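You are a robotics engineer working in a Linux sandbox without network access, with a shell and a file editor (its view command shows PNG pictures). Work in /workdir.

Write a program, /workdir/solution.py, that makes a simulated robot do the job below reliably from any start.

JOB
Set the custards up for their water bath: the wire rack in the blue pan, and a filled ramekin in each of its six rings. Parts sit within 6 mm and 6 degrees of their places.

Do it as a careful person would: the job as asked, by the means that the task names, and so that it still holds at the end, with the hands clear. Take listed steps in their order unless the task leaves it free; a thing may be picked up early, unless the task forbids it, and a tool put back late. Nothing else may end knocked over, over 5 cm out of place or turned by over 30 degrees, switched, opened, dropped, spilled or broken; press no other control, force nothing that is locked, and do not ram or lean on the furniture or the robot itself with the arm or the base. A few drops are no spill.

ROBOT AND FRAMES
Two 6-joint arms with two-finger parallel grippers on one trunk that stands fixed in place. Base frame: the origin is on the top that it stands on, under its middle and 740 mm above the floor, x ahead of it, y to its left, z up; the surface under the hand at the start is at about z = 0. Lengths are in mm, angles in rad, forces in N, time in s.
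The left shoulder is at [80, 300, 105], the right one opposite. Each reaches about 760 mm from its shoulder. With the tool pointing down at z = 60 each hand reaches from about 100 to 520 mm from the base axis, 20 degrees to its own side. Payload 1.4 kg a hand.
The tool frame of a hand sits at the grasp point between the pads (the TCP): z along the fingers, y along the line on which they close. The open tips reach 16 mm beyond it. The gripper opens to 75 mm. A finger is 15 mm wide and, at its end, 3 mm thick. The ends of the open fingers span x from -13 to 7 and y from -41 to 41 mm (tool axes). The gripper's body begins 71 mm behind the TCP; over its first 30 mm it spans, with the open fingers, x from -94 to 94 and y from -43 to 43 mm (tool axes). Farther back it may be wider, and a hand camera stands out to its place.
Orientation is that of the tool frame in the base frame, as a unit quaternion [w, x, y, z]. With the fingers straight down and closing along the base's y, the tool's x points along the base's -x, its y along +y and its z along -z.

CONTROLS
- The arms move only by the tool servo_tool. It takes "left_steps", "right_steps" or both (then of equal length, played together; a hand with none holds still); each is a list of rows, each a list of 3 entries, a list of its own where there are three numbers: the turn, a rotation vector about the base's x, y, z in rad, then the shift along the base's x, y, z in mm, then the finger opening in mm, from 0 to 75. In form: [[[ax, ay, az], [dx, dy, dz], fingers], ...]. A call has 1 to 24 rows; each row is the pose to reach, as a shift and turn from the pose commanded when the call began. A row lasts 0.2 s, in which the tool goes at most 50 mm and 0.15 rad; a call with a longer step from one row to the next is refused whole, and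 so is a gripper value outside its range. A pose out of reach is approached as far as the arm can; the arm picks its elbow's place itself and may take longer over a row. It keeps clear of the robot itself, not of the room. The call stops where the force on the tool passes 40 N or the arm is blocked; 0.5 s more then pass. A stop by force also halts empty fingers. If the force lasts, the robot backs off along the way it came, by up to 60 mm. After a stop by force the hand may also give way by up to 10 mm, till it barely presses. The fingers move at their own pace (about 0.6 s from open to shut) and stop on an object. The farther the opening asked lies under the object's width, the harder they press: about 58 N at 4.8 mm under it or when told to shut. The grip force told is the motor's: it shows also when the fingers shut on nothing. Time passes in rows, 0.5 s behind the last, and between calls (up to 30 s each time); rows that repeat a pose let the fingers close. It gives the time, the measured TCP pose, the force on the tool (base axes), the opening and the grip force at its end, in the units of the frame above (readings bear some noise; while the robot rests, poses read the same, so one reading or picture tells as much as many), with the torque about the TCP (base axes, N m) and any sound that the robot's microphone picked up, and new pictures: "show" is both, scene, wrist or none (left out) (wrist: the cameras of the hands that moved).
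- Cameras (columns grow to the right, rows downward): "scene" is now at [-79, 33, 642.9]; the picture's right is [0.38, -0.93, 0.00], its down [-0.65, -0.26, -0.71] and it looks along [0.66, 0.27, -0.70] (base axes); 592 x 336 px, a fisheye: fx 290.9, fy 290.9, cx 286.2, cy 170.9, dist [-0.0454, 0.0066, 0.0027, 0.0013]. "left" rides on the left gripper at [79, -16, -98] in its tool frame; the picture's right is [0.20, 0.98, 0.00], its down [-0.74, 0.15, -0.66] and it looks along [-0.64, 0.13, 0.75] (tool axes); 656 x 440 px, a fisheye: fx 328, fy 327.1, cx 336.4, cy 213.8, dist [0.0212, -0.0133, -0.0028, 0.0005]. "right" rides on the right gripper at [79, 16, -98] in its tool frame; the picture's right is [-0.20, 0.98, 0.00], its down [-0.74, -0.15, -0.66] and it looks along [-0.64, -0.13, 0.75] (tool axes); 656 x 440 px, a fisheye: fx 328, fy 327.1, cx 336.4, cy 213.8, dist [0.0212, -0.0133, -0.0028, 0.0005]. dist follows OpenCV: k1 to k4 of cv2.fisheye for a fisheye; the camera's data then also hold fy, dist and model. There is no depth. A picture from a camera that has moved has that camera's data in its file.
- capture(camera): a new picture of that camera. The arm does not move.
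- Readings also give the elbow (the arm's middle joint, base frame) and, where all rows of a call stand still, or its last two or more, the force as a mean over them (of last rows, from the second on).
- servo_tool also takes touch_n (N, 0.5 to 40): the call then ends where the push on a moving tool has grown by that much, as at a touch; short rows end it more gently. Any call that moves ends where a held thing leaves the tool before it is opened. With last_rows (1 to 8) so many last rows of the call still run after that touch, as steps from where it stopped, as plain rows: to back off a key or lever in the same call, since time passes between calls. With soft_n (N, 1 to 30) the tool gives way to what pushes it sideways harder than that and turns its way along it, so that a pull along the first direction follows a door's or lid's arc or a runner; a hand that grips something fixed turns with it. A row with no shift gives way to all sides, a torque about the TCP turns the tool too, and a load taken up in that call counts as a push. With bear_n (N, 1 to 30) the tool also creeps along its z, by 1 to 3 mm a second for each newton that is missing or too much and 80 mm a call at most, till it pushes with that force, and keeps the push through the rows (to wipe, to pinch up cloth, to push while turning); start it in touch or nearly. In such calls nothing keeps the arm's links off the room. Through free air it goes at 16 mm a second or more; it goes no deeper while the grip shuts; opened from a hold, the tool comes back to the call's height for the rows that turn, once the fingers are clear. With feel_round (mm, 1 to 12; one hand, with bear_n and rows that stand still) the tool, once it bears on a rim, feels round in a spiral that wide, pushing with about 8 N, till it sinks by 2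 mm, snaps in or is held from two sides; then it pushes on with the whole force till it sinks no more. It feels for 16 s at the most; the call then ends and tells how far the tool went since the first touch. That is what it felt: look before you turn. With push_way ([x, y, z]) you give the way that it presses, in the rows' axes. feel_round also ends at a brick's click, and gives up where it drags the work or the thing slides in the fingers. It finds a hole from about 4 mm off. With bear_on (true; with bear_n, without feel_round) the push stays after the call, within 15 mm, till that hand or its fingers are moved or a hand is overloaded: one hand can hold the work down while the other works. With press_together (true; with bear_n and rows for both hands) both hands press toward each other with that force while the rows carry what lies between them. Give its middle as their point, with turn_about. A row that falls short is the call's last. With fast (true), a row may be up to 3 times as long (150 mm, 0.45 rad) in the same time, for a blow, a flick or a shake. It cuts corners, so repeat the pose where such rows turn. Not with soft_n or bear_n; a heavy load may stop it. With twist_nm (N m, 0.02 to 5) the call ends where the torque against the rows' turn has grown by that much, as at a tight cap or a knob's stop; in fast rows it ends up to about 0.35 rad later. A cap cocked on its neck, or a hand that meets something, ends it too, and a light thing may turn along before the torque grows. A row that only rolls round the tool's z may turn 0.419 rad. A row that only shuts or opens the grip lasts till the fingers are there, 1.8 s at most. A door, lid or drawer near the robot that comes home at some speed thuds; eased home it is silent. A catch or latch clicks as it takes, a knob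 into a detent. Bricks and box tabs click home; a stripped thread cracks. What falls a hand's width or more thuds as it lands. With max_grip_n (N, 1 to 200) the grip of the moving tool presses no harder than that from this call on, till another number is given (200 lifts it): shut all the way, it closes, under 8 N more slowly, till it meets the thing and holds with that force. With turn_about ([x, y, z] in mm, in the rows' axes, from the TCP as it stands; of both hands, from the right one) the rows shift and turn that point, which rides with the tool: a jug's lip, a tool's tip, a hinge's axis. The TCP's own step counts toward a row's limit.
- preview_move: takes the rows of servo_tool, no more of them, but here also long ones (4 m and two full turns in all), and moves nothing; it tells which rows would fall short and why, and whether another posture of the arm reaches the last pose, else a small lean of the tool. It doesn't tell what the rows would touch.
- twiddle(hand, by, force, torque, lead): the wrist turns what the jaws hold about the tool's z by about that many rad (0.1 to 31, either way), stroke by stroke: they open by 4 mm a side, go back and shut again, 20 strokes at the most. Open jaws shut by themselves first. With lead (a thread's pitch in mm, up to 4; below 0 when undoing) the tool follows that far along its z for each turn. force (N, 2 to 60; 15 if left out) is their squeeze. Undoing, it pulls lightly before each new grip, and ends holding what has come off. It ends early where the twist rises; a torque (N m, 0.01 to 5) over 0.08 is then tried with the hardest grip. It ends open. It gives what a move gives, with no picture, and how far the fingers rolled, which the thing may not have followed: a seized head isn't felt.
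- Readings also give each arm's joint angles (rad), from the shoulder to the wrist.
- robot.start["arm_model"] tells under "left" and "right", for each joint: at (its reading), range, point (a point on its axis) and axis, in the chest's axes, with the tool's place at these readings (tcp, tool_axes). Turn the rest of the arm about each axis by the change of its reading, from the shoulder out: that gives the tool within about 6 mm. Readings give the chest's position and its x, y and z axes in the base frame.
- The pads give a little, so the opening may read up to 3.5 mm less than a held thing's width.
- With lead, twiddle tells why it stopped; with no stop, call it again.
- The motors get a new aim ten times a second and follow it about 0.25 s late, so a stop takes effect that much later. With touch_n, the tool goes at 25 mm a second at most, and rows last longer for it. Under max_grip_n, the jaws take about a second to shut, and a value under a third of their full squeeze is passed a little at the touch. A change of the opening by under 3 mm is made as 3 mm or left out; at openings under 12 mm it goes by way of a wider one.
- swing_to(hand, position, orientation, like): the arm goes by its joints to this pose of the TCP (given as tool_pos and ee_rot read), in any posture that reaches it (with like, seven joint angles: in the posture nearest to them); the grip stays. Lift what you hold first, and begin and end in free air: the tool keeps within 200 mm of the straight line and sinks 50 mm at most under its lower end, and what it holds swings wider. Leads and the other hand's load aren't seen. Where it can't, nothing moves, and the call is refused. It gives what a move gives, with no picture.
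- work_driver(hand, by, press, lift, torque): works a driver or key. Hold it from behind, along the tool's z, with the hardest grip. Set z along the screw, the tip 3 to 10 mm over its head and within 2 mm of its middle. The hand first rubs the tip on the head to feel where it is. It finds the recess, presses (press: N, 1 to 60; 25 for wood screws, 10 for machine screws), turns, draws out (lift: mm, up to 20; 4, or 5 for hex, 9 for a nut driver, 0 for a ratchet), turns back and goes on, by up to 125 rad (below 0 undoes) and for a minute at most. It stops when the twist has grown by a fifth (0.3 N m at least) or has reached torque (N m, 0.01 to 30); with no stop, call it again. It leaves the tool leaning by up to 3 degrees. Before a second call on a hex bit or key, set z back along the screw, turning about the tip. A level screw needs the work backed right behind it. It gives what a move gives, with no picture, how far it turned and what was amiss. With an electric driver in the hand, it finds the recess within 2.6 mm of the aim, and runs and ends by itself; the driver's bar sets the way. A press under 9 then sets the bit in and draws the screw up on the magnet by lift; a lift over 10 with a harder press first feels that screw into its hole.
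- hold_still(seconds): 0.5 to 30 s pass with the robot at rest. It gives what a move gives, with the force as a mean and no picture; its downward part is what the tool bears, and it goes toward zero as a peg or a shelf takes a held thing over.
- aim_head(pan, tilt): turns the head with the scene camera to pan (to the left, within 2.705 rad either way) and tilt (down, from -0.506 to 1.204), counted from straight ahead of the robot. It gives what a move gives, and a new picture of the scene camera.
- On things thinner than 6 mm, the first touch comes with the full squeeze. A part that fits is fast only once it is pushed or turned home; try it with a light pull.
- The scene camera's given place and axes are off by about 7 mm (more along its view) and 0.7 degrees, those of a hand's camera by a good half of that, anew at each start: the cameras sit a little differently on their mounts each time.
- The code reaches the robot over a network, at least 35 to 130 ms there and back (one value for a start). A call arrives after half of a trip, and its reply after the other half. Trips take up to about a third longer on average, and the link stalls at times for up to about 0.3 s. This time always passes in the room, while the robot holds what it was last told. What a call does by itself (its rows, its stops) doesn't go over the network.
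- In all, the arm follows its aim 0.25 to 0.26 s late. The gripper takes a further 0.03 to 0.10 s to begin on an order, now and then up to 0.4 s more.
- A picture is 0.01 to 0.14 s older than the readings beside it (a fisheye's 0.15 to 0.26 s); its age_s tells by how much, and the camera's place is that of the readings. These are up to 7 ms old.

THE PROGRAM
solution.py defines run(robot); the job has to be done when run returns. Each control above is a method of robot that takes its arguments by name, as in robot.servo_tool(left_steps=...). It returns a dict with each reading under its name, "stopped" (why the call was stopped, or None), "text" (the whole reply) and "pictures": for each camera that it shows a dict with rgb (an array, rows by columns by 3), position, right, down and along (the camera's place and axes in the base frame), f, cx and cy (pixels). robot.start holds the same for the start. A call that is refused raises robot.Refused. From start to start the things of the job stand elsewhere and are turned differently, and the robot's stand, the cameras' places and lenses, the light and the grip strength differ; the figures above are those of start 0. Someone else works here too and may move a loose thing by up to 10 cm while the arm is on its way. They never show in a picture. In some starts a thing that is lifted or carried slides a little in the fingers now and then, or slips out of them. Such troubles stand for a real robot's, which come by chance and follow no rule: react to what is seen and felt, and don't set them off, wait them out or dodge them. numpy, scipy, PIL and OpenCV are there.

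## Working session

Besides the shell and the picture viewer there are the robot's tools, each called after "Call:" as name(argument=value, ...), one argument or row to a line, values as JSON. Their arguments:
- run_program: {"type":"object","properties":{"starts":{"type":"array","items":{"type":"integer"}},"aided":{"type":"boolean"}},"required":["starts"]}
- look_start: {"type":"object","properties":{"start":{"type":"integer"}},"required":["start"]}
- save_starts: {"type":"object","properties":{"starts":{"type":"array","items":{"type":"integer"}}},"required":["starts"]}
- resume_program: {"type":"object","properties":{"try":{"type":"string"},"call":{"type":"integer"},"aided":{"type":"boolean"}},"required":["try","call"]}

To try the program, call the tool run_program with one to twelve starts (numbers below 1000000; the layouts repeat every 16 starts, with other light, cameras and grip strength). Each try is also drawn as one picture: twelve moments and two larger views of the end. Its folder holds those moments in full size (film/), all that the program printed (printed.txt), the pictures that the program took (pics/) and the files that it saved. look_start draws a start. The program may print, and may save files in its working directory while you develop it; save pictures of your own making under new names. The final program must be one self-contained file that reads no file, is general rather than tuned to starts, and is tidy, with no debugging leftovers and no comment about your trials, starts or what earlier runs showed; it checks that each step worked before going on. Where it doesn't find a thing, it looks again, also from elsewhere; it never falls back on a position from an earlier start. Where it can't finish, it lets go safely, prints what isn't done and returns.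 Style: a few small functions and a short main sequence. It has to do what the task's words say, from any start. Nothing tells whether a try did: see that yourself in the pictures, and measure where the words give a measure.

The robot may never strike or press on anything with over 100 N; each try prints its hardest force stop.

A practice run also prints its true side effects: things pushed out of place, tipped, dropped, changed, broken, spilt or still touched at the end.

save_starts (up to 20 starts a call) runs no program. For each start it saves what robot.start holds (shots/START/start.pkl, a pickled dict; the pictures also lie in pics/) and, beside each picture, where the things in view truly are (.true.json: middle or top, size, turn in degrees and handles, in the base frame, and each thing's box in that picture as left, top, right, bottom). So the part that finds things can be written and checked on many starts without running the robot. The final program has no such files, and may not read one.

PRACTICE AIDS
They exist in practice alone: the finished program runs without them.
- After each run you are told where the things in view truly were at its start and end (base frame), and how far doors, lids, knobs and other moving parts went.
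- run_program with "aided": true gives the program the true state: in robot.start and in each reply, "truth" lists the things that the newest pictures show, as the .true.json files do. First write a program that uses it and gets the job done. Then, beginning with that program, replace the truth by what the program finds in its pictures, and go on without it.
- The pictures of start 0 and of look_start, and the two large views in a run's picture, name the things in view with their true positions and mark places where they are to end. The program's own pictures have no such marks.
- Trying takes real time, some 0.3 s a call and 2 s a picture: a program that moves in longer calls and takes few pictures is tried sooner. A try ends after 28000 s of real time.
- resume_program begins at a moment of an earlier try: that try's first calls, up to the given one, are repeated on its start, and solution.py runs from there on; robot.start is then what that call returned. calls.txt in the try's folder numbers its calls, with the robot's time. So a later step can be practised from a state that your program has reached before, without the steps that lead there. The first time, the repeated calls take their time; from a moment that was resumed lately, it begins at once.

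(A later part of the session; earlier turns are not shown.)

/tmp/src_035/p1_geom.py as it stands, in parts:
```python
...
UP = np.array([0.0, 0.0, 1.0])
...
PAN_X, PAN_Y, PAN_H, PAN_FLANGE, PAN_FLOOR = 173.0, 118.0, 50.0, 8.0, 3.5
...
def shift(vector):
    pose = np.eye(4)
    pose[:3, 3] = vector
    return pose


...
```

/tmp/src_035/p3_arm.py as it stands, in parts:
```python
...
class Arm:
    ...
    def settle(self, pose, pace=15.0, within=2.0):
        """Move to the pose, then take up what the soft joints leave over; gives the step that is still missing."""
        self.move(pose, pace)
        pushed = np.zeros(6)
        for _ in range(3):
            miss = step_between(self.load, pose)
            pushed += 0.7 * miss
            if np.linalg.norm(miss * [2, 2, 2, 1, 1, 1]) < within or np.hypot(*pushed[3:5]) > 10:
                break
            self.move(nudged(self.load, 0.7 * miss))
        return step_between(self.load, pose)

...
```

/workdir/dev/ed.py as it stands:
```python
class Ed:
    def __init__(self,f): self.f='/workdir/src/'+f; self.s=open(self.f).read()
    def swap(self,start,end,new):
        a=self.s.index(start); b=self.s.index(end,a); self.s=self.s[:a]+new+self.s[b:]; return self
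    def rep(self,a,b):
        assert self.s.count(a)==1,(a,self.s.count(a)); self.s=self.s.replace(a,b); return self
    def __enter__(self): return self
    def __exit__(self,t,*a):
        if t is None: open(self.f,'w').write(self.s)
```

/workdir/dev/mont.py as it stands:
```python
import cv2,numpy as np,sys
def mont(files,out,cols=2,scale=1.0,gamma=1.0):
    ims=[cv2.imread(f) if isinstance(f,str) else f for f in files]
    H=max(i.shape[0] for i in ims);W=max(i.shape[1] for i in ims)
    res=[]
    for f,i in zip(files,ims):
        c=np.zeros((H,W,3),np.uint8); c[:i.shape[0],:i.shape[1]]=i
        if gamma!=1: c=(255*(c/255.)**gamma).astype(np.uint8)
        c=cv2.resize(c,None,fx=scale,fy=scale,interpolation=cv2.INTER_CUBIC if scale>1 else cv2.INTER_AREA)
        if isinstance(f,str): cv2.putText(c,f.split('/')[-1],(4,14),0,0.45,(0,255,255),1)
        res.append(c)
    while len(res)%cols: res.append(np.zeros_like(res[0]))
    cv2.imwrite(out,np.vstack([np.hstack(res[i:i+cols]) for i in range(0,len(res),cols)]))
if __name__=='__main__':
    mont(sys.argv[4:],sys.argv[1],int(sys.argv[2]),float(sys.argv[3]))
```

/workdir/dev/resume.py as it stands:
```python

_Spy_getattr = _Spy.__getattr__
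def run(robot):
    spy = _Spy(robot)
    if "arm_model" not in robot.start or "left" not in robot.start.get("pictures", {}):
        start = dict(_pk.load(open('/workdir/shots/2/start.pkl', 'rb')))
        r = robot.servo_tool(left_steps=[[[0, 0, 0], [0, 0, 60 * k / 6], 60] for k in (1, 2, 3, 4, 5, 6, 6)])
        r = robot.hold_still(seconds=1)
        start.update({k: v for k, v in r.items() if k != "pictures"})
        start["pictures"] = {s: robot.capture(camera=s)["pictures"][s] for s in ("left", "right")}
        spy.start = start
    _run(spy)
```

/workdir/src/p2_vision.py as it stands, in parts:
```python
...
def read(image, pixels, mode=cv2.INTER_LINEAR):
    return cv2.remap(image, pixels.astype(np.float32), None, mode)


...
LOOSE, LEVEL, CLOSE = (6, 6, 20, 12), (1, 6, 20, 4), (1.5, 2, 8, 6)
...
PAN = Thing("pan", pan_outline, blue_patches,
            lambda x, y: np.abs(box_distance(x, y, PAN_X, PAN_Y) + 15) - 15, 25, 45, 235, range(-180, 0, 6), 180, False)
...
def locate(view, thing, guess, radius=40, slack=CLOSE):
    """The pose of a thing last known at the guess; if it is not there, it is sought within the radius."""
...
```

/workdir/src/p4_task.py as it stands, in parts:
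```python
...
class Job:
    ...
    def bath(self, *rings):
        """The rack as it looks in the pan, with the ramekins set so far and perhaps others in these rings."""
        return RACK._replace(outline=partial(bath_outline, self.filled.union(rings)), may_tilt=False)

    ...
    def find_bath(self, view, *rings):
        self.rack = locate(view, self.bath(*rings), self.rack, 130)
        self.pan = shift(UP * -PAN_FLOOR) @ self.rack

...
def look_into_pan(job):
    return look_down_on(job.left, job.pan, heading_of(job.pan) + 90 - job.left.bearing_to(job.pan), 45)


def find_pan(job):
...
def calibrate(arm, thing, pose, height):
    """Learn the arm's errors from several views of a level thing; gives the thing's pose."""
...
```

Call:
resume_program(
  try="035_start116",
  call=430,
  aided=true,
)

```text
start 116: the program ran to its end; ended at 1357 s after 411 calls; force stops 0; side effects: none; picture: runs/036_start116/film.png
truly, at the start (base frame, mm): enamel pan middle [389.0, 224.0, 25.0], turned -90.0 degrees; wire rack middle [344.0, 558.0, 47.0], turned 5.0 degrees; filled ramekin middle [181.0, -256.0, 24.0], turned 100.0 degrees; filled ramekin middle [385.0, -153.0, 34.0], turned -1.0 degrees; filled ramekin middle [539.0, -187.0, 30.0], turned 67.0 degrees; filled ramekin middle [126.0, 8.0, 24.0], turned 7.0 degrees; filled ramekin middle [337.0, -42.0, 34.0], turned 4.0 degrees; filled ramekin middle [494.0, -64.0, 34.0], turned 174.0 degrees; ramekin board middle [339.0, -102.0, 5.0], turned -88.0 degrees; bath leaflet middle [627.0, 212.0, 133.0], turned -91.0 degrees
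truly, at the end (base frame, mm): enamel pan middle [389.0, 224.0, 25.0], turned -90.0 degrees; wire rack middle [389.0, 221.0, 51.0], turned -90.0 degrees; filled ramekin middle [447.0, 115.0, 37.0], turned -1.0 degrees; filled ramekin middle [337.0, 330.0, 37.0], turned -171.0 degrees; filled ramekin middle [336.0, 113.0, 37.0], turned -179.0 degrees; filled ramekin middle [444.0, 330.0, 37.0], turned 164.0 degrees; filled ramekin middle [445.0, 222.0, 37.0], turned 73.0 degrees; filled ramekin middle [336.0, 222.0, 37.0], turned -73.0 degrees; ramekin board middle [339.0, -102.0, 5.0], turned -88.0 degrees
Setback: cannot find the rack
Setback: cannot find the rack
Setback: cannot find the rack
The rack and all six ramekins are set.
```

Call:
resume_program(
  try="035_start115",
  call=263,
  aided=true,
)

```text
start 115: the program crashed; ended at 763 s after 199 calls; force stops 7, the hardest at 42 N; side effects: bath ramekin is still touched; picture: runs/037_start115/film.png
truly, at the start (base frame, mm): enamel pan middle [370.0, 217.0, 25.0], turned -89.0 degrees; wire rack middle [341.0, 539.0, 47.0], turned 5.0 degrees; filled ramekin middle [227.0, -235.0, 30.0], turned -98.0 degrees; filled ramekin middle [338.0, -238.0, 30.0], turned 91.0 degrees; filled ramekin middle [509.0, -221.0, 34.0], turned 65.0 degrees; filled ramekin middle [242.0, -38.0, 34.0], turned -25.0 degrees; filled ramekin middle [360.0, -47.0, 34.0], turned -2.0 degrees; filled ramekin middle [479.0, -55.0, 34.0], turned 21.0 degrees; ramekin board middle [356.0, -106.0, 5.0], turned -94.0 degrees; bath leaflet middle [623.0, 230.0, 133.0], turned -90.0 degrees
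truly, at the end (base frame, mm): enamel pan middle [370.0, 217.0, 25.0], turned -89.0 degrees; wire rack middle [374.0, 220.0, 51.0], turned -89.0 degrees; filled ramekin middle [227.0, -235.0, 30.0], turned -98.0 degrees; filled ramekin middle [338.0, -238.0, 30.0], turned 91.0 degrees; filled ramekin middle [509.0, -221.0, 34.0], turned 65.0 degrees; filled ramekin middle [426.0, 328.0, 37.0], turned 44.0 degrees; filled ramekin middle [316.0, 217.0, 49.0], turned 93.0 degrees; filled ramekin middle [479.0, -55.0, 34.0], turned 21.0 degrees; bath leaflet middle [623.0, 230.0, 133.0], turned -90.0 degrees; ramekin board middle [356.0, -106.0, 5.0], turned -94.0 degrees
Setback: stopped in row 4 (left hand): the force on the tool passed its limit at 42 N (the readings are from after the stop); the commanded pose is now the measured one
Setback: stopped in row 4 (left hand): the force on the tool passed its limit at 41 N (the readings are from after the stop); the commanded pose is now the measured one
Setback: stopped in row 4 (left hand): the force on the tool passed its limit at 41 N (the readings are from after the stop); the commanded pose is now the measured one
Setback: stopped in row 4 (left hand): the force on the tool passed its limit at 40 N (the readings are from after the stop); the commanded pose is now the measured one
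Setback: stopped in row 4 (left hand): the force on the tool passed its limit at 41 N (the readings are from after the stop); the commanded pose is now the measured one
Setback: stopped in row 4 (left hand): the force on the tool passed its limit at 40 N (the readings are from after the stop); the commanded pose is now the measured one
Setback: stopped in row 4 (left hand): the force on the tool passed its limit at 41 N (the readings are from after the stop); the commanded pose is now the measured one
too many setbacks
```

Call:
resume_program(
  try="035_start117",
  call=132,
  aided=true,
)

```text
start 117: the program crashed; ended at 480 s after 151 calls; force stops 0; side effects: none; picture: runs/038_start117/film.png
truly, at the start (base frame, mm): enamel pan middle [391.0, 242.0, 25.0], turned -89.0 degrees; wire rack middle [344.0, 550.0, 47.0], turned 1.0 degrees; filled ramekin middle [191.0, -228.0, 30.0], turned -33.0 degrees; filled ramekin middle [354.0, -242.0, 30.0], turned -84.0 degrees; filled ramekin middle [542.0, -225.0, 31.0], turned 31.0 degrees; filled ramekin middle [233.0, -8.0, 34.0], turned -95.0 degrees; filled ramekin middle [371.0, -46.0, 34.0], turned 0.0 degrees; filled ramekin middle [490.0, -50.0, 34.0], turned 23.0 degrees; ramekin board middle [369.0, -105.0, 5.0], turned -92.0 degrees; bath leaflet middle [628.0, 245.0, 133.0], turned -91.0 degrees
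truly, at the end (base frame, mm): enamel pan middle [391.0, 242.0, 25.0], turned -89.0 degrees; wire rack middle [395.0, 245.0, 51.0], turned -89.0 degrees; filled ramekin middle [191.0, -228.0, 30.0], turned -33.0 degrees; filled ramekin middle [354.0, -242.0, 30.0], turned -84.0 degrees; filled ramekin middle [542.0, -225.0, 31.0], turned 31.0 degrees; filled ramekin middle [337.0, 244.0, 47.0], turned -33.0 degrees; filled ramekin middle [371.0, -46.0, 34.0], turned 0.0 degrees; filled ramekin middle [490.0, -50.0, 34.0], turned 23.0 degrees; bath leaflet middle [628.0, 245.0, 133.0], turned -91.0 degrees; ramekin board middle [369.0, -105.0, 5.0], turned -92.0 degrees
Setback: the hand cannot get at the rack
Setback: the hand is held up
Setback: the hand cannot get at the rack
Setback: the hand is held up
Setback: cannot tell whether ring 5 is empty
Setback: a ramekin is not where it was seen
Setback: cannot tell whether ring 5 is empty
too many setbacks
```

```bash
cd /workdir && cut -c1-220 runs/037_start115/log.txt | grep -v "^   cup?" | sed -n 1,110p
```

```text
    . l t 418.5 n 13 at [245.6 482.7 175. ] miss [-0.4  0.1 -0.5  1.8 -1.2  0. ] F [1.5, 1.1, 0.8] w 60.5  
  snap 0 head pan
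head pan 0.97 199 [390.5 218.7  -3.6   0.4  -0.3 -89.6]
    . l t 422.3 n 6 at [334.4 532.3 174.6] miss [ 0.5 -0.4  0.8 -1.4  0.9 -0.4] F [-4.1, -2.9, -4.1] w 60.5  
  snap 1 find rack
find rack 0.75 21 [311.2 361.7   3.4  -2.5  -4.1 -37.8]
    . l t 428.6 n 8 at [283.1 354.8 174.8] miss [-0.2  0.5  0.8  1.1  0.3 -0.2] F [1.8, 1.8, 0.9] w 60.5  
  snap 2 find rack
find rack 0.8 360 [378.1 227.2   3.5  -3.7  -2.5  88.8]
    . l t 435.1 n 6 at [340.6 257.7 175.9] miss [-0.  -0.4 -1.  -1.9 -0.5  0.9] F [-1.9, 2.0, -0.3] w 60.5  
   search rack 0.73 296 -> 0.72 294
  snap 3 rack
rack 0.73 296 [384.4 218.5   5.2  -4.2  -1.   88.9] d [-0. -0.  0.  0. -0. -0.]
learn left [ 0.   0.5  0.7  2.8 -1.3  0.  14.3  3.8  0.3] [372.2 217.    0.3  -0.1  -0.1  88.8]
    . l t 441.7 n 10 at [313.  180.6 173.9] miss [ 0.5  0.3  0.5  1.4  0.1 -1.2] F [4.6, -2.1, 3.5] w 60.5  
   search rack 0.78 379 -> 0.78 379
  snap 4 rack
rack 0.78 379 [377.5 214.2   1.4  -0.3   0.   88.8] d [ 0. -0.  0.  0. -0. -0.]
learn left [ 0.   0.2  0.7  3.3 -1.4  2.4 16.4  5.7 -1.6] [374.5 217.8   0.5  -0.    0.2  91.1]
    . l t 447.9 n 7 at [342.8 264.3 174.1] miss [ 0.1  0.1 -0.2 -0.6 -0.2 -0.9] F [-0.3, -0.4, -1.9] w 60.5  
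CREPT [-0.  -0.   0.1  0.1  0.5  0. ]
   search rack 0.71 298 -> 0.71 300
  snap 5 rack
rack 0.71 298 [374.9 221.1   0.6   0.2   0.1  91.5] d [-0.  0.  0. -0.  0.  0.]
learn left [-0.  -0.2  0.8  3.6 -1.3  2.4 17.8  5.6 -3.4] [374.7 221.6   0.3   0.2   0.1  91.6]
    . l t 454.4 n 10 at [334.7 217.9 176.5] miss [-0.3 -0.2 -0.2 -0.8 -0.4  1.5] F [-1.8, 1.5, -2.1] w 60.5  
   search rack 0.77 352 -> 0.77 354
  snap 6 rack
rack 0.77 352 [374.6 219.1  -0.1  -0.    0.   91.2] d [ 0.  -0.2 -0.3 -0.1 -2.5 -0.5]
RACK MISS 0.95 [0.  0.  0.2 4.1 3.2 3.2] 0.06 -0.14
    . l t 458.7 n 4 at [334.7 218.  176.5] miss [-0.2 -0.2 -0.3 -0.8 -0.3  1.5] F [-0.9, 0.5, 0.8] w 60.5  
  snap 7 pan
pan 0.94 117 [369.5 216.4  -2.7  -0.    0.3 -89.2] d [ -0.3  -0.    0.4 -21.   -2.3  -2.7]
    . l t 461.5 n 5 at [346.  226.8 173.4] miss [ 0.6 -0.2  0.5  0.5  0.1 -1.6] F [-2.0, 0.8, -1.6] w 60.5  
   search rack 0.77 340 -> 0.77 341
  snap 8 rack
rack 0.77 340 [374.2 220.2  -0.5   0.2   0.2 -88.5] d [-0.1  0.2  0.2 -0.3  1.1 -0.3]
PICK RACK 80.0 8 [374.2 220.2  -0.5   0.2   0.2 -88.5]
    . l t 465.7 n 4 at [347.4 226.5 174.1] miss [-0.1  0.1  0.1  1.3 -0.3  0.7] F [1.1, -1.1, 0.8] w 46.5  
    . l t 470.5 n 21 at [373.8 227.8  62.4] miss [ 0.  -0.1 -0.  -0.4  0.5  0.1] F [0.5, -0.1, 0.3] w 46.5  
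   search rack 0.67 176 -> 0.68 178
  snap 9 rack
rack 0.67 176 [373.4 220.   -0.2  -0.2   0.3 -88.8] d [-0.1 -0.4 -0.3 -0.8 -0.2  0.3]
    . l t 474.5 n 6 at [374.2 227.5  43. ] miss [-0.  -0.4  0.8  0.9  0.6 16.6] F [4.3, -0.7, 12.2] w 46.5  
   search rack 0.66 165 -> 0.65 164
  snap 10 rack
rack 0.66 165 [372.8 219.8  -1.   -0.2   0.4 -88.8] d [-0.1  0.  -0.  -0.6 -0.2 -0.9]
    . l t 478.4 n 5 at [373.6 227.8  41.1] miss [-0.4 -1.5  1.9  0.8  1.2 20. ] F [-0.5, 1.1, 23.9] w 46.5  
    . l t 479.8 n 4 at [372.4 227.8  37. ] miss [-0.1 -0.3  1.2 -0.6  0.9  9.5] F [-3.0, 0.3, 28.1] w 46.5  
    . l t 481.1 n 4 at [371.4 227.9  34.5] miss [-0.1 -0.1  1.  -1.3  0.9  8.3] F [-5.8, 0.5, 33.4] w 46.5  
    . l t 482.4 n 4 at [372.7 228.4  43.4] miss [-0.1 -0.8  2.   0.2  1.5 18.2] F [3.3, -0.2, 8.6] w 46.5 stopped in row 4 (left hand): the force on the tool passed its limit at 42 N (the readings are from after the stop
SETBACK 482.4 stopped in row 4 (left hand): the force on the tool passed its limit at 42 N (the readings are from after the stop); the commanded pose is now the measured one
    . l t 484.5 n 8 at [371.1 229.2 165.4] miss [ 0.2  0.4 -0.8 -1.4  0.7 -9.7] F [-2.4, 1.7, -1.3] w 46.5  
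    . l t 489.3 n 21 at [246.  482.3 174.5] miss [-0.2 -0.1 -1.1  2.3 -1.6 -0.6] F [1.0, 0.9, 1.4] w 46.5  
  snap 11 head pan
head pan 0.97 200 [390.6 219.1  -3.7   0.4  -0.5 -89.2]
    . l t 494.1 n 11 at [343.6 228.2 175.8] miss [-0.2 -0.6  1.1 -1.9  1.7  0.9] F [-2.3, 0.7, -1.6] w 46.5  
  snap 12 find rack
find rack 0.77 350 [374.5 219.7   0.3  -0.2  -0.  -88.7]
    . l t 500.3 n 5 at [336.8 216.9 174. ] miss [ 0.1  0.4 -0.6  1.3 -1.5 -1.2] F [0.1, 0.0, -0.7] w 46.5  
   search rack 0.75 343 -> 0.76 345
  snap 13 rack
rack 0.75 343 [373.9 218.9  -0.1   0.    0.1 -88.8] d [-0.1  0.2 -0.  -0.6 -0.9 -0.3]
RACK MISS 0.94 [ 0.  -0.   0.3  4.3  3.2  3.2] 0.05 -0.07
    . l t 504.6 n 4 at [335.5 218.  175.4] miss [ 0.   0.1 -0.  -0.1 -0.4  0.3] F [2.3, 0.3, 1.2] w 46.5  
  snap 14 pan
pan 0.94 113 [369.3 217.1  -2.7   0.    0.3 -89.1] d [ -0.3   0.    0.2 -21.3  -1.9  -2.7]
    . l t 507.6 n 6 at [341.9 226.7 175.1] miss [ 0.2 -0.1  0.6 -3.   0.3  0.1] F [-2.1, 0.0, -1.6] w 46.5  
   search rack 0.76 351 -> 0.77 352
  snap 15 rack
rack 0.76 351 [373.9 220.1  -0.5   0.    0.2 -88.5] d [-0.1  0.   0.3  0.   1.2 -0.4]
PICK RACK 80.0 8 [373.9 220.1  -0.5   0.    0.2 -88.5]
    . l t 511.6 n 4 at [342.3 226.6 175.5] miss [-0.  -0.1 -0.   0.4 -0.1  0.5] F [-1.8, -0.4, -1.0] w 46.5  
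    . l t 516.4 n 21 at [375.6 226.8  63.6] miss [-0.1 -0.2 -0.   1.8 -0.2  1.3] F [-4.2, 2.0, 0.4] w 46.5  
   search rack 0.67 174 -> 0.68 177
  snap 16 rack
rack 0.67 174 [373.  219.5  -0.5  -0.1   0.4 -88.9] d [-0.3 -0.1 -0.4 -0.9 -0.6 -0. ]
    . l t 520.6 n 7 at [373.1 228.   42.2] miss [ 0.2 -0.2  0.5  0.1  1.6 16. ] F [4.2, -0.7, 12.2] w 46.5  
   search rack 0.65 162 -> 0.65 162
  snap 17 rack
rack 0.65 162 [372.6 219.6  -0.8  -0.1   0.5 -88.8] d [-0.   0.   0.1 -0.4  0.2 -0.3]
    . l t 524.4 n 5 at [372.6 227.9  40.5] miss [-0.2 -1.2  1.3  0.   1.4 19. ] F [1.1, -0.6, 22.8] w 46.5  
    . l t 525.8 n 4 at [372.1 227.7  36.4] miss [-0.1 -0.3  0.8 -0.4  0.8  8.9] F [-2.3, 1.0, 27.5] w 46.5  
    . l t 527.2 n 4 at [370.9 228.2  34.3] miss [ 0.  -0.1  0.8 -1.5  1.3  8.1] F [-6.3, 2.9, 33.0] w 46.7  
    . l t 528.6 n 4 at [372.3 228.6  42.8] miss [ 0.  -0.7  1.2  0.2  1.7 17.4] F [1.3, 1.5, 5.9] w 46.5 stopped in row 4 (left hand): the force on the tool passed its limit at 41 N (the readings are from after the stop)
SETBACK 528.6 stopped in row 4 (left hand): the force on the tool passed its limit at 41 N (the readings are from after the stop); the commanded pose is now the measured one
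    . l t 530.8 n 8 at [370.  229.5 165. ] miss [  0.3   0.7  -0.4  -2.2   0.8 -10.3] F [-3.0, 0.5, -1.9] w 46.5  
    . l t 532.2 n 4 at [370.9 229.3 175.2] miss [-0.  -0.1 -0.1  0.9 -0.3  0.3] F [-2.2, 0.9, -1.7] w 46.5  
    . l t 537.0 n 21 at [245.4 482.  174.9] miss [-0.3 -0.1 -0.6  1.7 -1.9 -0.2] F [0.9, 0.1, 0.1] w 46.5  
  snap 18 head pan
head pan 0.96 198 [390.1 218.7  -3.5   0.3  -0.3 -89.5]
    . l t 541.8 n 11 at [343.5 228.8 174.8] miss [ 0.  -0.5  0.7 -1.4  2.6 -0. ] F [-2.1, 0.9, -1.0] w 46.5  
CREPT [-0.   0.  -0.1 -0.2 -0.5  0. ]
  snap 19 find rack
find rack 0.78 354 [374.  218.6  -0.    0.    0.2 -88.9]
    . l t 548.0 n 5 at [336.4 217.2 174.5] miss [ 0.1  0.2 -0.4  1.3 -1.1 -0.6] F [1.2, -0.2, 0.0] w 46.5  
   search rack 0.78 356 -> 0.78 356
  snap 20 rack
rack 0.78 356 [374.6 219.3   0.2  -0.1   0.  -88.6] d [ 0.1 -0.2  0.2  0.6  0.6  0.2]
RACK MISS 0.94 [0.  0.  0.3 4.3 3.2 3.2] 0.13 0.23
    . l t 552.5 n 4 at [335.5 217.6 174.9] miss [ 0.1  0.2 -0.1  0.3 -0.8 -0.2] F [1.7, -1.2, 0.3] w 46.5  
  snap 21 pan
pan 0.94 113 [369.7 217.   -2.6  -0.    0.3 -89.1] d [ -0.3  -0.    0.4 -20.5  -1.8  -2.6]
    . l t 555.4 n 5 at [342.7 226.9 176. ] miss [ 0.  -0.2  0.3 -2.8  0.2  1.1] F [-1.9, 0.5, -1.8] w 46.5  
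   search rack 0.78 361 -> 0.78 360
  snap 22 rack
rack 0.78 361 [374.9 219.5  -0.3  -0.    0.2 -88.6] d [-0.1  0.1  0.1  0.3  0.2 -0.5]
PICK RACK 80.0 8 [374.9 219.5  -0.3  -0.    0.2 -88.6]
    . l t 559.4 n 4 at [342.7 226.9 176. ] miss [-0. -0.  0.  0.  0.  0.] F [-1.6, -0.1, -1.2] w 46.5  
    . l t 564.4 n 21 at [376.  227.3  64.9] miss [-0.2  0.1  0.3  1.3  1.   2.4] F [-0.5, 0.0, -0.3] w 46.5  
```

```bash
cd /workdir && cut -c1-200 runs/036_start116/log.txt | grep -n -E "SETBACK|RING|FILL|BARE|OVER|pinch|find rack" | head -80
```

```text
5:  snap 1 find rack
6:find rack 0.62 27 [296.9 356.3  56.2   1.    8.6 -25.8]
8:  snap 2 find rack
9:find rack 0.67 320 [397.  224.9   5.1  -2.   -0.2 -89.7]
11:  snap 3 find rack
12:find rack 0.51 235 [408.3 212.1  22.   -1.4  -0.1 -88.4]
14:  snap 4 find rack
15:find rack 0.11 47 [156.1 674.6  43.6  -3.1  -4.5  -1.9]
18:  snap 5 find rack
19:find rack 0.61 171 [404.6 220.8   8.4 -17.    0.2 -89.3]
21:  snap 6 find rack
22:find rack 0.66 278 [396.8 216.8   4.2  -2.1   1.1 -89.8]
24:  snap 7 find rack
25:find rack 0.64 237 [394.2 211.6   1.5  -1.5   2.  -89.7]
27:  snap 8 find rack
28:find rack 0.68 310 [396.3 217.7   3.5  -2.2   1.1 -89.4]
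31:  snap 9 find rack
32:find rack 0.58 135 [328.8 148.6   3.2  -2.2   5.   -1. ]
34:  snap 10 find rack
35:find rack 0.67 338 [393.6 214.    3.5  -1.4   1.9 -89.4]
36:SETBACK 731.2 cannot find the rack
41:  snap 12 find rack
42:find rack 0.58 27 [314.9 355.   33.3  -1.   10.3 -28.5]
44:  snap 13 find rack
45:find rack 0.67 321 [396.  224.6   6.6  -3.   -0.9 -89.2]
47:  snap 14 find rack
48:find rack 0.52 185 [454.4 279.3  11.7  -8.6  -1.5   0.5]
50:  snap 15 find rack
51:find rack 0.13 34 [106.  615.2  40.   -1.7  -6.  -92.9]
53:  snap 16 find rack
54:find rack 0.62 176 [404.1 221.    8.8 -17.1   0.2 -89.4]
56:  snap 17 find rack
57:find rack 0.66 280 [396.5 216.4   4.1  -1.9   1.1 -89.9]
59:  snap 18 find rack
60:find rack 0.63 235 [394.1 211.3   1.5  -1.5   2.  -89.8]
62:  snap 19 find rack
63:find rack 0.68 307 [395.9 218.    3.2  -2.2   1.3 -89.4]
65:  snap 20 find rack
66:find rack 0.6 137 [328.4 145.6   2.4  -9.8  10.9  -4. ]
68:  snap 21 find rack
69:find rack 0.66 330 [394.  213.9   3.6  -1.4   1.8 -89.5]
70:SETBACK 800.0 cannot find the rack
76:  snap 23 find rack
77:find rack 0.59 23 [282.8 374.9  51.9  -7.5  -1.6 -30.1]
79:  snap 24 find rack
80:find rack 0.69 315 [397.1 225.6   5.2  -1.6  -0.2 -90. ]
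82:  snap 25 find rack
83:find rack 0.62 198 [289.7 222.3  -0.3  -2.4   0.  -89.7]
85:  snap 26 find rack
86:find rack 0.7 278 [396.3 216.2   6.6  -3.8   1.7 -90.4]
89:  snap 27 find rack
90:find rack 0.11 47 [158.8 679.9  40.4   0.1  -3.2  -0.5]
92:  snap 28 find rack
93:find rack 0.65 178 [404.5 221.3   8.7 -17.2   0.2 -89.3]
95:  snap 29 find rack
96:find rack 0.66 278 [396.6 216.4   4.1  -1.9   1.2 -89.8]
98:  snap 30 find rack
99:find rack 0.61 232 [393.8 211.4   1.4  -1.7   1.9 -89.8]
101:  snap 31 find rack
102:find rack 0.65 297 [395.8 217.6   3.4  -2.2   1.2 -89.5]
104:  snap 32 find rack
105:find rack 0.58 139 [329.3 148.5   2.   -2.2   5.1  -1.7]
107:  snap 33 find rack
108:find rack 0.67 338 [393.6 213.9   3.5  -1.5   1.8 -89.5]
109:SETBACK 873.9 cannot find the rack
114:  snap 35 find rack
115:find rack 0.64 25 [295.2 360.4  49.   -1.9  14.4 -29.1]
117:  snap 36 find rack
118:find rack 0.73 340 [396.3 225.4   7.   -3.   -0.8  90.9]
159:RING 0 0.93 167 [-0.6  2.1 -0.9] 1.04
164:RING 1 0.94 169 [ 0.1  2.7 -0.6] 1.09
169:RING 2 0.77 139 [-1.9 -1.5  2.9] 2.2
175:RING 3 0.39 70 [3.8 0.7 2.4] 0.17
179:BARE 3 0.83 35
200:RING 3 0.42 74 [ 4.5 -0.3  3.3] 0.58
207:BARE 3 0.87 37
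213:RING 4 0.39 70 [  1.8 -14.6   6.8] 0.43
222:FILL 3 [343.4 227.8  69.9  29.9  15.2 -80.9]
228:   pinch 1 17 32.64 24.04
229:   pinch -1 22 22.0 -12.12
```

```bash
cd /workdir && cat > dev/resume2.py <<'E'

def set_rack(job):
    job.pan = find_pan(job)
    job.pan = locate(look_into_pan(job), PAN, job.pan, 130, LEVEL)
    job.rack = shift(UP * PAN_FLOOR) @ job.pan
    job.filled = set(_FILLED.get(round(job.robot.start["time_s"] // 100), ()))
    job.find_bath(look_into_pan(job))
    job.rack = calibrate(job.left, job.bath(), job.rack, PAN_FLOOR)
_FILLED = {4: (0,), 6: (0, 1, 2), 2: ()}
_MAX_SETBACKS = 9
E
python3 - <<'E'
import glob,re,numpy as np
z=[]
for f in glob.glob('/workdir/runs/03[0145]_*/log.txt'):
    L=open(f).read().split('\n'); run=0
    for k,l in enumerate(L):
        m=re.search(r' n (\d+) at \[(.*?)\] miss \[(.*?)\].* w (\S+)',l)
        if m:
            miss=np.array(m[3].split(),float); w=float(m[4])
            if w>20: z.append((miss[5],f.split('/')[-2],k,w))
z.sort(reverse=True); print(len(z)); print(z[:25]); print(np.percentile([a[0] for a in z],[50,90,99,99.9]))
E
```

```text
4771
[(np.float64(10.0), '035_start112', 78, 26.7), (np.float64(9.9), '034_start111', 50, 45.5), (np.float64(7.8), '034_start100', 54, 45.5), (np.float64(7.6), '034_start106', 51, 45.6), (np.float64(7.1), '030_start36', 54, 26.7), (np.float64(6.5), '030_start36', 422, 21.5), (np.float64(6.1), '034_start103', 104, 26.7), (np.float64(6.1), '031_start50', 439, 21.6), (np.float64(6.1), '030_start41', 248, 22.3), (np.float64(5.9), '035_start118', 52, 26.3), (np.float64(5.9), '034_start110', 55, 45.8), (np.float64(5.9), '034_start108', 87, 45.6), (np.float64(5.9), '031_start49', 51, 26.5), (np.float64(5.9), '031_start41', 36, 46.1), (np.float64(5.8), '035_start118', 208, 28.3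), (np.float64(5.8), '031_start48', 518, 21.6), (np.float64(5.7), '035_start112', 74, 26.7), (np.float64(5.7), '030_start47', 362, 22.1), (np.float64(5.6), '035_start117', 416, 21.9), (np.float64(5.6), '035_start115', 74, 26.7), (np.float64(5.6), '035_start113', 200, 75.1), (np.float64(5.6), '034_start100', 112, 45.8), (np.float64(5.5), '035_start118', 701, 22.4), (np.float64(5.5), '035_start114', 865, 22.1), (np.float64(5.5), '031_start49', 314, 21.8)]
[0.    2.9   5.03  6.638]
```

```bash
cd /workdir && cat > /tmp/e4.py <<'E'
exec(open('/workdir/dev/ed.py').read())
with Ed('p3_arm.py') as e:
    e.rep("< within or np.hypot(*pushed[3:5]) > 10:","< within or np.hypot(*pushed[3:5]) > 10 or pushed[5] < -12:")
E
python3 /tmp/e4.py; python3 dev/build.py dev/resume.py dev/resume2.py
```

```text
1310 lines
```

Call:
resume_program(
  try="035_start115",
  call=263,
  aided=true,
)

```text
start 115: the program crashed; ended at 842 s after 228 calls; force stops 0; side effects: bath ramekin is still touched; picture: runs/039_start115/film.png
truly, at the start (base frame, mm): enamel pan middle [370.0, 217.0, 25.0], turned -89.0 degrees; wire rack middle [341.0, 539.0, 47.0], turned 5.0 degrees; filled ramekin middle [227.0, -235.0, 30.0], turned -98.0 degrees; filled ramekin middle [338.0, -238.0, 30.0], turned 91.0 degrees; filled ramekin middle [509.0, -221.0, 34.0], turned 65.0 degrees; filled ramekin middle [242.0, -38.0, 34.0], turned -25.0 degrees; filled ramekin middle [360.0, -47.0, 34.0], turned -2.0 degrees; filled ramekin middle [479.0, -55.0, 34.0], turned 21.0 degrees; ramekin board middle [356.0, -106.0, 5.0], turned -94.0 degrees; bath leaflet middle [623.0, 230.0, 133.0], turned -90.0 degrees
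truly, at the end (base frame, mm): enamel pan middle [391.0, 242.0, 25.0], turned -90.0 degrees; wire rack middle [398.0, 249.0, 51.0], turned -90.0 degrees; filled ramekin middle [227.0, -235.0, 30.0], turned -98.0 degrees; filled ramekin middle [317.0, 202.0, 117.0], turned -87.0 degrees; filled ramekin middle [509.0, -221.0, 34.0], turned 65.0 degrees; filled ramekin middle [452.0, 356.0, 37.0], turned 43.0 degrees; filled ramekin middle [341.0, 247.0, 50.0], turned 93.0 degrees; filled ramekin middle [479.0, -55.0, 34.0], turned 21.0 degrees; ramekin board middle [356.0, -106.0, 5.0], turned -94.0 degrees; bath leaflet middle [623.0, 230.0, 133.0], turned -90.0 degrees
Setback: cannot tell whether ring 5 is empty
Setback: a ramekin is not where it was seen
Setback: cannot tell whether ring 5 is empty
Setback: cannot tell whether ring 5 is empty
Setback: cannot tell whether ring 5 is empty
Setback: cannot tell whether ring 5 is empty
Setback: cannot tell whether ring 5 is empty
Setback: a ramekin is not where it was seen
Setback: the hand is held up
too many setbacks
```

Call:
resume_program(
  try="035_start117",
  call=132,
  aided=true,
)

```text
start 117: the program crashed; ended at 730 s after 292 calls; force stops 0; side effects: none; picture: runs/040_start117/film.png
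truly, at the start (base frame, mm): enamel pan middle [391.0, 242.0, 25.0], turned -89.0 degrees; wire rack middle [344.0, 550.0, 47.0], turned 1.0 degrees; filled ramekin middle [191.0, -228.0, 30.0], turned -33.0 degrees; filled ramekin middle [354.0, -242.0, 30.0], turned -84.0 degrees; filled ramekin middle [542.0, -225.0, 31.0], turned 31.0 degrees; filled ramekin middle [233.0, -8.0, 34.0], turned -95.0 degrees; filled ramekin middle [371.0, -46.0, 34.0], turned 0.0 degrees; filled ramekin middle [490.0, -50.0, 34.0], turned 23.0 degrees; ramekin board middle [369.0, -105.0, 5.0], turned -92.0 degrees; bath leaflet middle [628.0, 245.0, 133.0], turned -91.0 degrees
truly, at the end (base frame, mm): enamel pan middle [391.0, 242.0, 25.0], turned -89.0 degrees; wire rack middle [395.0, 242.0, 51.0], turned -89.0 degrees; filled ramekin middle [191.0, -228.0, 30.0], turned -33.0 degrees; filled ramekin middle [354.0, -242.0, 30.0], turned -84.0 degrees; filled ramekin middle [542.0, -225.0, 31.0], turned 31.0 degrees; filled ramekin middle [342.0, 245.0, 53.0], turned -16.0 degrees; filled ramekin middle [371.0, -46.0, 34.0], turned 0.0 degrees; filled ramekin middle [448.0, 351.0, 37.0], turned 176.0 degrees; bath leaflet middle [628.0, 245.0, 133.0], turned -91.0 degrees; ramekin board middle [369.0, -105.0, 5.0], turned -92.0 degrees
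Setback: cannot tell whether ring 5 is empty
Setback: cannot tell whether ring 5 is empty
Setback: a ramekin is not where it was seen
Setback: cannot tell whether ring 5 is empty
Setback: cannot tell whether ring 5 is empty
Setback: a ramekin is not where it was seen
Setback: cannot tell whether ring 5 is empty
Setback: cannot tell whether ring 5 is empty
Setback: cannot tell whether ring 5 is empty
too many setbacks
```

```bash
cd /workdir && for r in 039_start115 040_start117; do echo == $r; grep -E -A9 "^RING 4" runs/$r/log.txt | grep -v "^    \." | cut -c1-150 | head -60; done
```

```text
== 039_start115
RING 4 0.35 62 [-3.  -8.  13.8] 0.36
   cup? 0.74 72 [324.6 230.2  75.8  33.9  29.2 -78.5]
   cup? 0.7 66 [327.4 227.2  72.3  37.7  20.  -72.8]
  snap 23 cups
BARE 4 0.29 12
SETBACK 482.7 cannot tell whether ring 5 is empty
  snap 24 rack
rack 0.85 194 [375.  220.9   3.5  -0.2  -0.1 -89. ] d [-0.  -0.3  0.2  1.5  2.   0.5]
  snap 25 seated
--
RING 4 0.34 60 [-0.3 -3.3  8.4] 0.66
   cup? 0.88 101 [329.3 229.1  69.3  38.2  23.3 -69.8]
  snap 39 cups
FILL 1 [329.3 229.1  69.3  38.2  23.3 -69.8]
   cup? 0.71 67 [328.4 228.9  71.6  37.3  22.  -70.7]
   cup? 0.95 57 [440.7 339.9  46.5  -6.5   0.5   0. ]
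   cup? 0.68 32 [404.2 134.3  63.8  -9.   -5.    0.1]
  snap 40 cups
SETBACK 524.2 a ramekin is not where it was seen
--
RING 4 0.37 64 [-0.9 -0.4  1.3] 0.71
   cup? 0.84 58 [322.6 227.8  78.7  34.3  27.1 -80.6]
   cup? 0.78 61 [330.7 224.8  65.6  36.5  21.  -72.2]
  snap 56 cups
BARE 4 0.37 14
SETBACK 559.6 cannot tell whether ring 5 is empty
  snap 57 rack
rack 0.91 225 [375.  220.8   3.5  -0.   -0.  -88.9] d [-0.1  0.1  0.2  0.6  1.8  0.2]
  snap 58 seated
--
RING 4 0.37 66 [-3.1 -8.2 14.3] 0.52
   cup? 0.76 73 [325.  229.1  77.6  34.9  28.3 -79.4]
   cup? 0.7 70 [328.  227.4  71.9  37.6  19.8 -73.2]
  snap 72 cups
BARE 4 0.41 16
SETBACK 593.3 cannot tell whether ring 5 is empty
  snap 73 rack
rack 0.84 191 [374.6 221.    3.6  -0.1  -0.1 -88.9] d [-0.  -0.2  0.3  0.9  1.5  0.5]
  snap 74 seated
--
RING 4 0.36 63 [ 0.3 -2.6  8.3] 0.38
   cup? 0.74 83 [325.7 226.8  78.8  39.5  20.5 -72.3]
  snap 88 cups
BARE 4 0.46 17
SETBACK 628.8 cannot tell whether ring 5 is empty
  snap 89 rack
rack 0.87 225 [374.5 220.9   3.8  -0.1  -0.1 -88.8] d [ 0.  -0.1  0.4  0.4  1.4  0.4]
  snap 90 seated
RING 1 0.32 57 [-0.8  5.3 -1.1] 0.33
--
RING 4 0.35 61 [-0.8 -0.6  1.5] 0.75
   cup? 0.78 60 [330.9 224.4  64.1  36.6  20.4 -72.7]
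   cup? 0.78 52 [320.8 225.9  84.7  34.9  29.2 -78.4]
  snap 104 cups
BARE 4 0.35 14
SETBACK 664.0 cannot tell whether ring 5 is empty
  snap 105 rack
rack 0.89 217 [374.7 220.8   3.9  -0.1  -0.  -88.9] d [-0.1 -0.1  0.2  0.7  2.2  0.9]
  snap 106 seated
--
== 040_start117
RING 4 0.32 57 [-1.8 -3.  10.9] 0.58
  snap 24 cups
BARE 4 0.24 9
SETBACK 282.6 cannot tell whether ring 5 is empty
  snap 25 rack
rack 0.82 255 [395.5 243.    4.4   0.1  -0.4 -88.6] d [ 0.3  0.3  0.2 -0.8  1.5  1.2]
  snap 26 seated
RING 0 0.37 66 [-2.6  2.9  0.9] 0.27
   cup? 0.81 57 [461.2 355.   75.9  43.6   2.6 -87.1]
--
RING 4 0.31 55 [-1.6 -6.1 12.3] 0.52
   cup? 0.94 66 [344.7 224.2  68.4   8.6 -47.4 -89. ]
  snap 43 cups
BARE 4 0.22 8
SETBACK 321.8 cannot tell whether ring 5 is empty
  snap 44 rack
rack 0.95 146 [396.1 243.4   3.1  -0.1  -0.7 -88.5] d [ 0.7 -0.4  0.3  0.8  1.4 -0.1]
  snap 45 seated
RING 0 0.37 66 [ 9.  -1.8  4.8] 0.95
--
RING 4 0.33 59 [-3.6  4.4  2.9] 0.47
   cup? 0.93 107 [342.1 220.9  67.2  12.3 -51.6 -90.4]
  snap 62 cups
FILL 0 [342.1 220.9  67.2  12.3 -51.6 -90.4]
   cup? 0.96 67 [340.1 222.6  69.   12.7 -50.9 -89.5]
   cup? 0.67 30 [462.3 287.6  62.4  12.7   5.1  -0.1]
  snap 63 cups
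SETBACK 366.3 a ramekin is not where it was seen
--
RING 4 0.29 52 [-1.5  1.3  7.2] 0.52
  snap 82 cups
BARE 4 0.27 10
SETBACK 407.0 cannot tell whether ring 5 is empty
  snap 83 rack
rack 0.8 255 [394.9 243.1   4.8   0.2  -0.3 -88.7] d [ 0.4  0.1  0.2 -1.1  1.8  1.9]
  snap 84 seated
RING 0 0.43 77 [-2.5  1.5  3.4] 0.1
   cup? 0.82 54 [454.8 351.4  87.2  45.4   1.4 -88.2]
--
RING 4 0.32 57 [-2.9 -7.9 14.7] 0.27
   cup? 0.93 65 [344.9 224.   68.3   8.7 -47.7 -89.1]
   cup? 0.92 65 [ 345.2  224.1   68.5    9.4  -47.5 -122. ]
  snap 101 cups
BARE 4 0.24 9
SETBACK 446.2 cannot tell whether ring 5 is empty
  snap 102 rack
rack 0.95 149 [395.9 244.    2.9  -0.1  -0.6 -88.5] d [ 0.7 -0.4  0.4  0.3  2.3 -0.3]
  snap 103 seated
--
RING 4 0.36 65 [-3.   4.6  4.7] 0.6
   cup? 0.93 106 [342.2 220.4  67.6  12.2 -51.5 -90.1]
  snap 120 cups
FILL 0 [342.2 220.4  67.6  12.2 -51.5 -90.1]
   cup? 0.92 66 [340.5 222.5  68.8  12.4 -50.8 -89.3]
   cup? 0.77 43 [466.1 134.3  61.4  13.1  -3.9   0.1]
  snap 121 cups
SETBACK 489.1 a ramekin is not where it was seen
--
RING 4 0.29 52 [-1.3  0.1  7.8] 0.45
  snap 140 cups
```

```bash
cd /workdir && python3 - <<'E'
import sys; sys.path.insert(0,'dev')
from lib import *
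ims=[cv2.imread(f'runs/{r}/v{i:03d}.jpg') for r,i in [('039_start115',23),('039_start115',39),('039_start115',40),('040_start117',24),('040_start117',62),('040_start117',63)]]
mont(ims,'pics/a.png',3,1)
E
```

```text
(no output)
```

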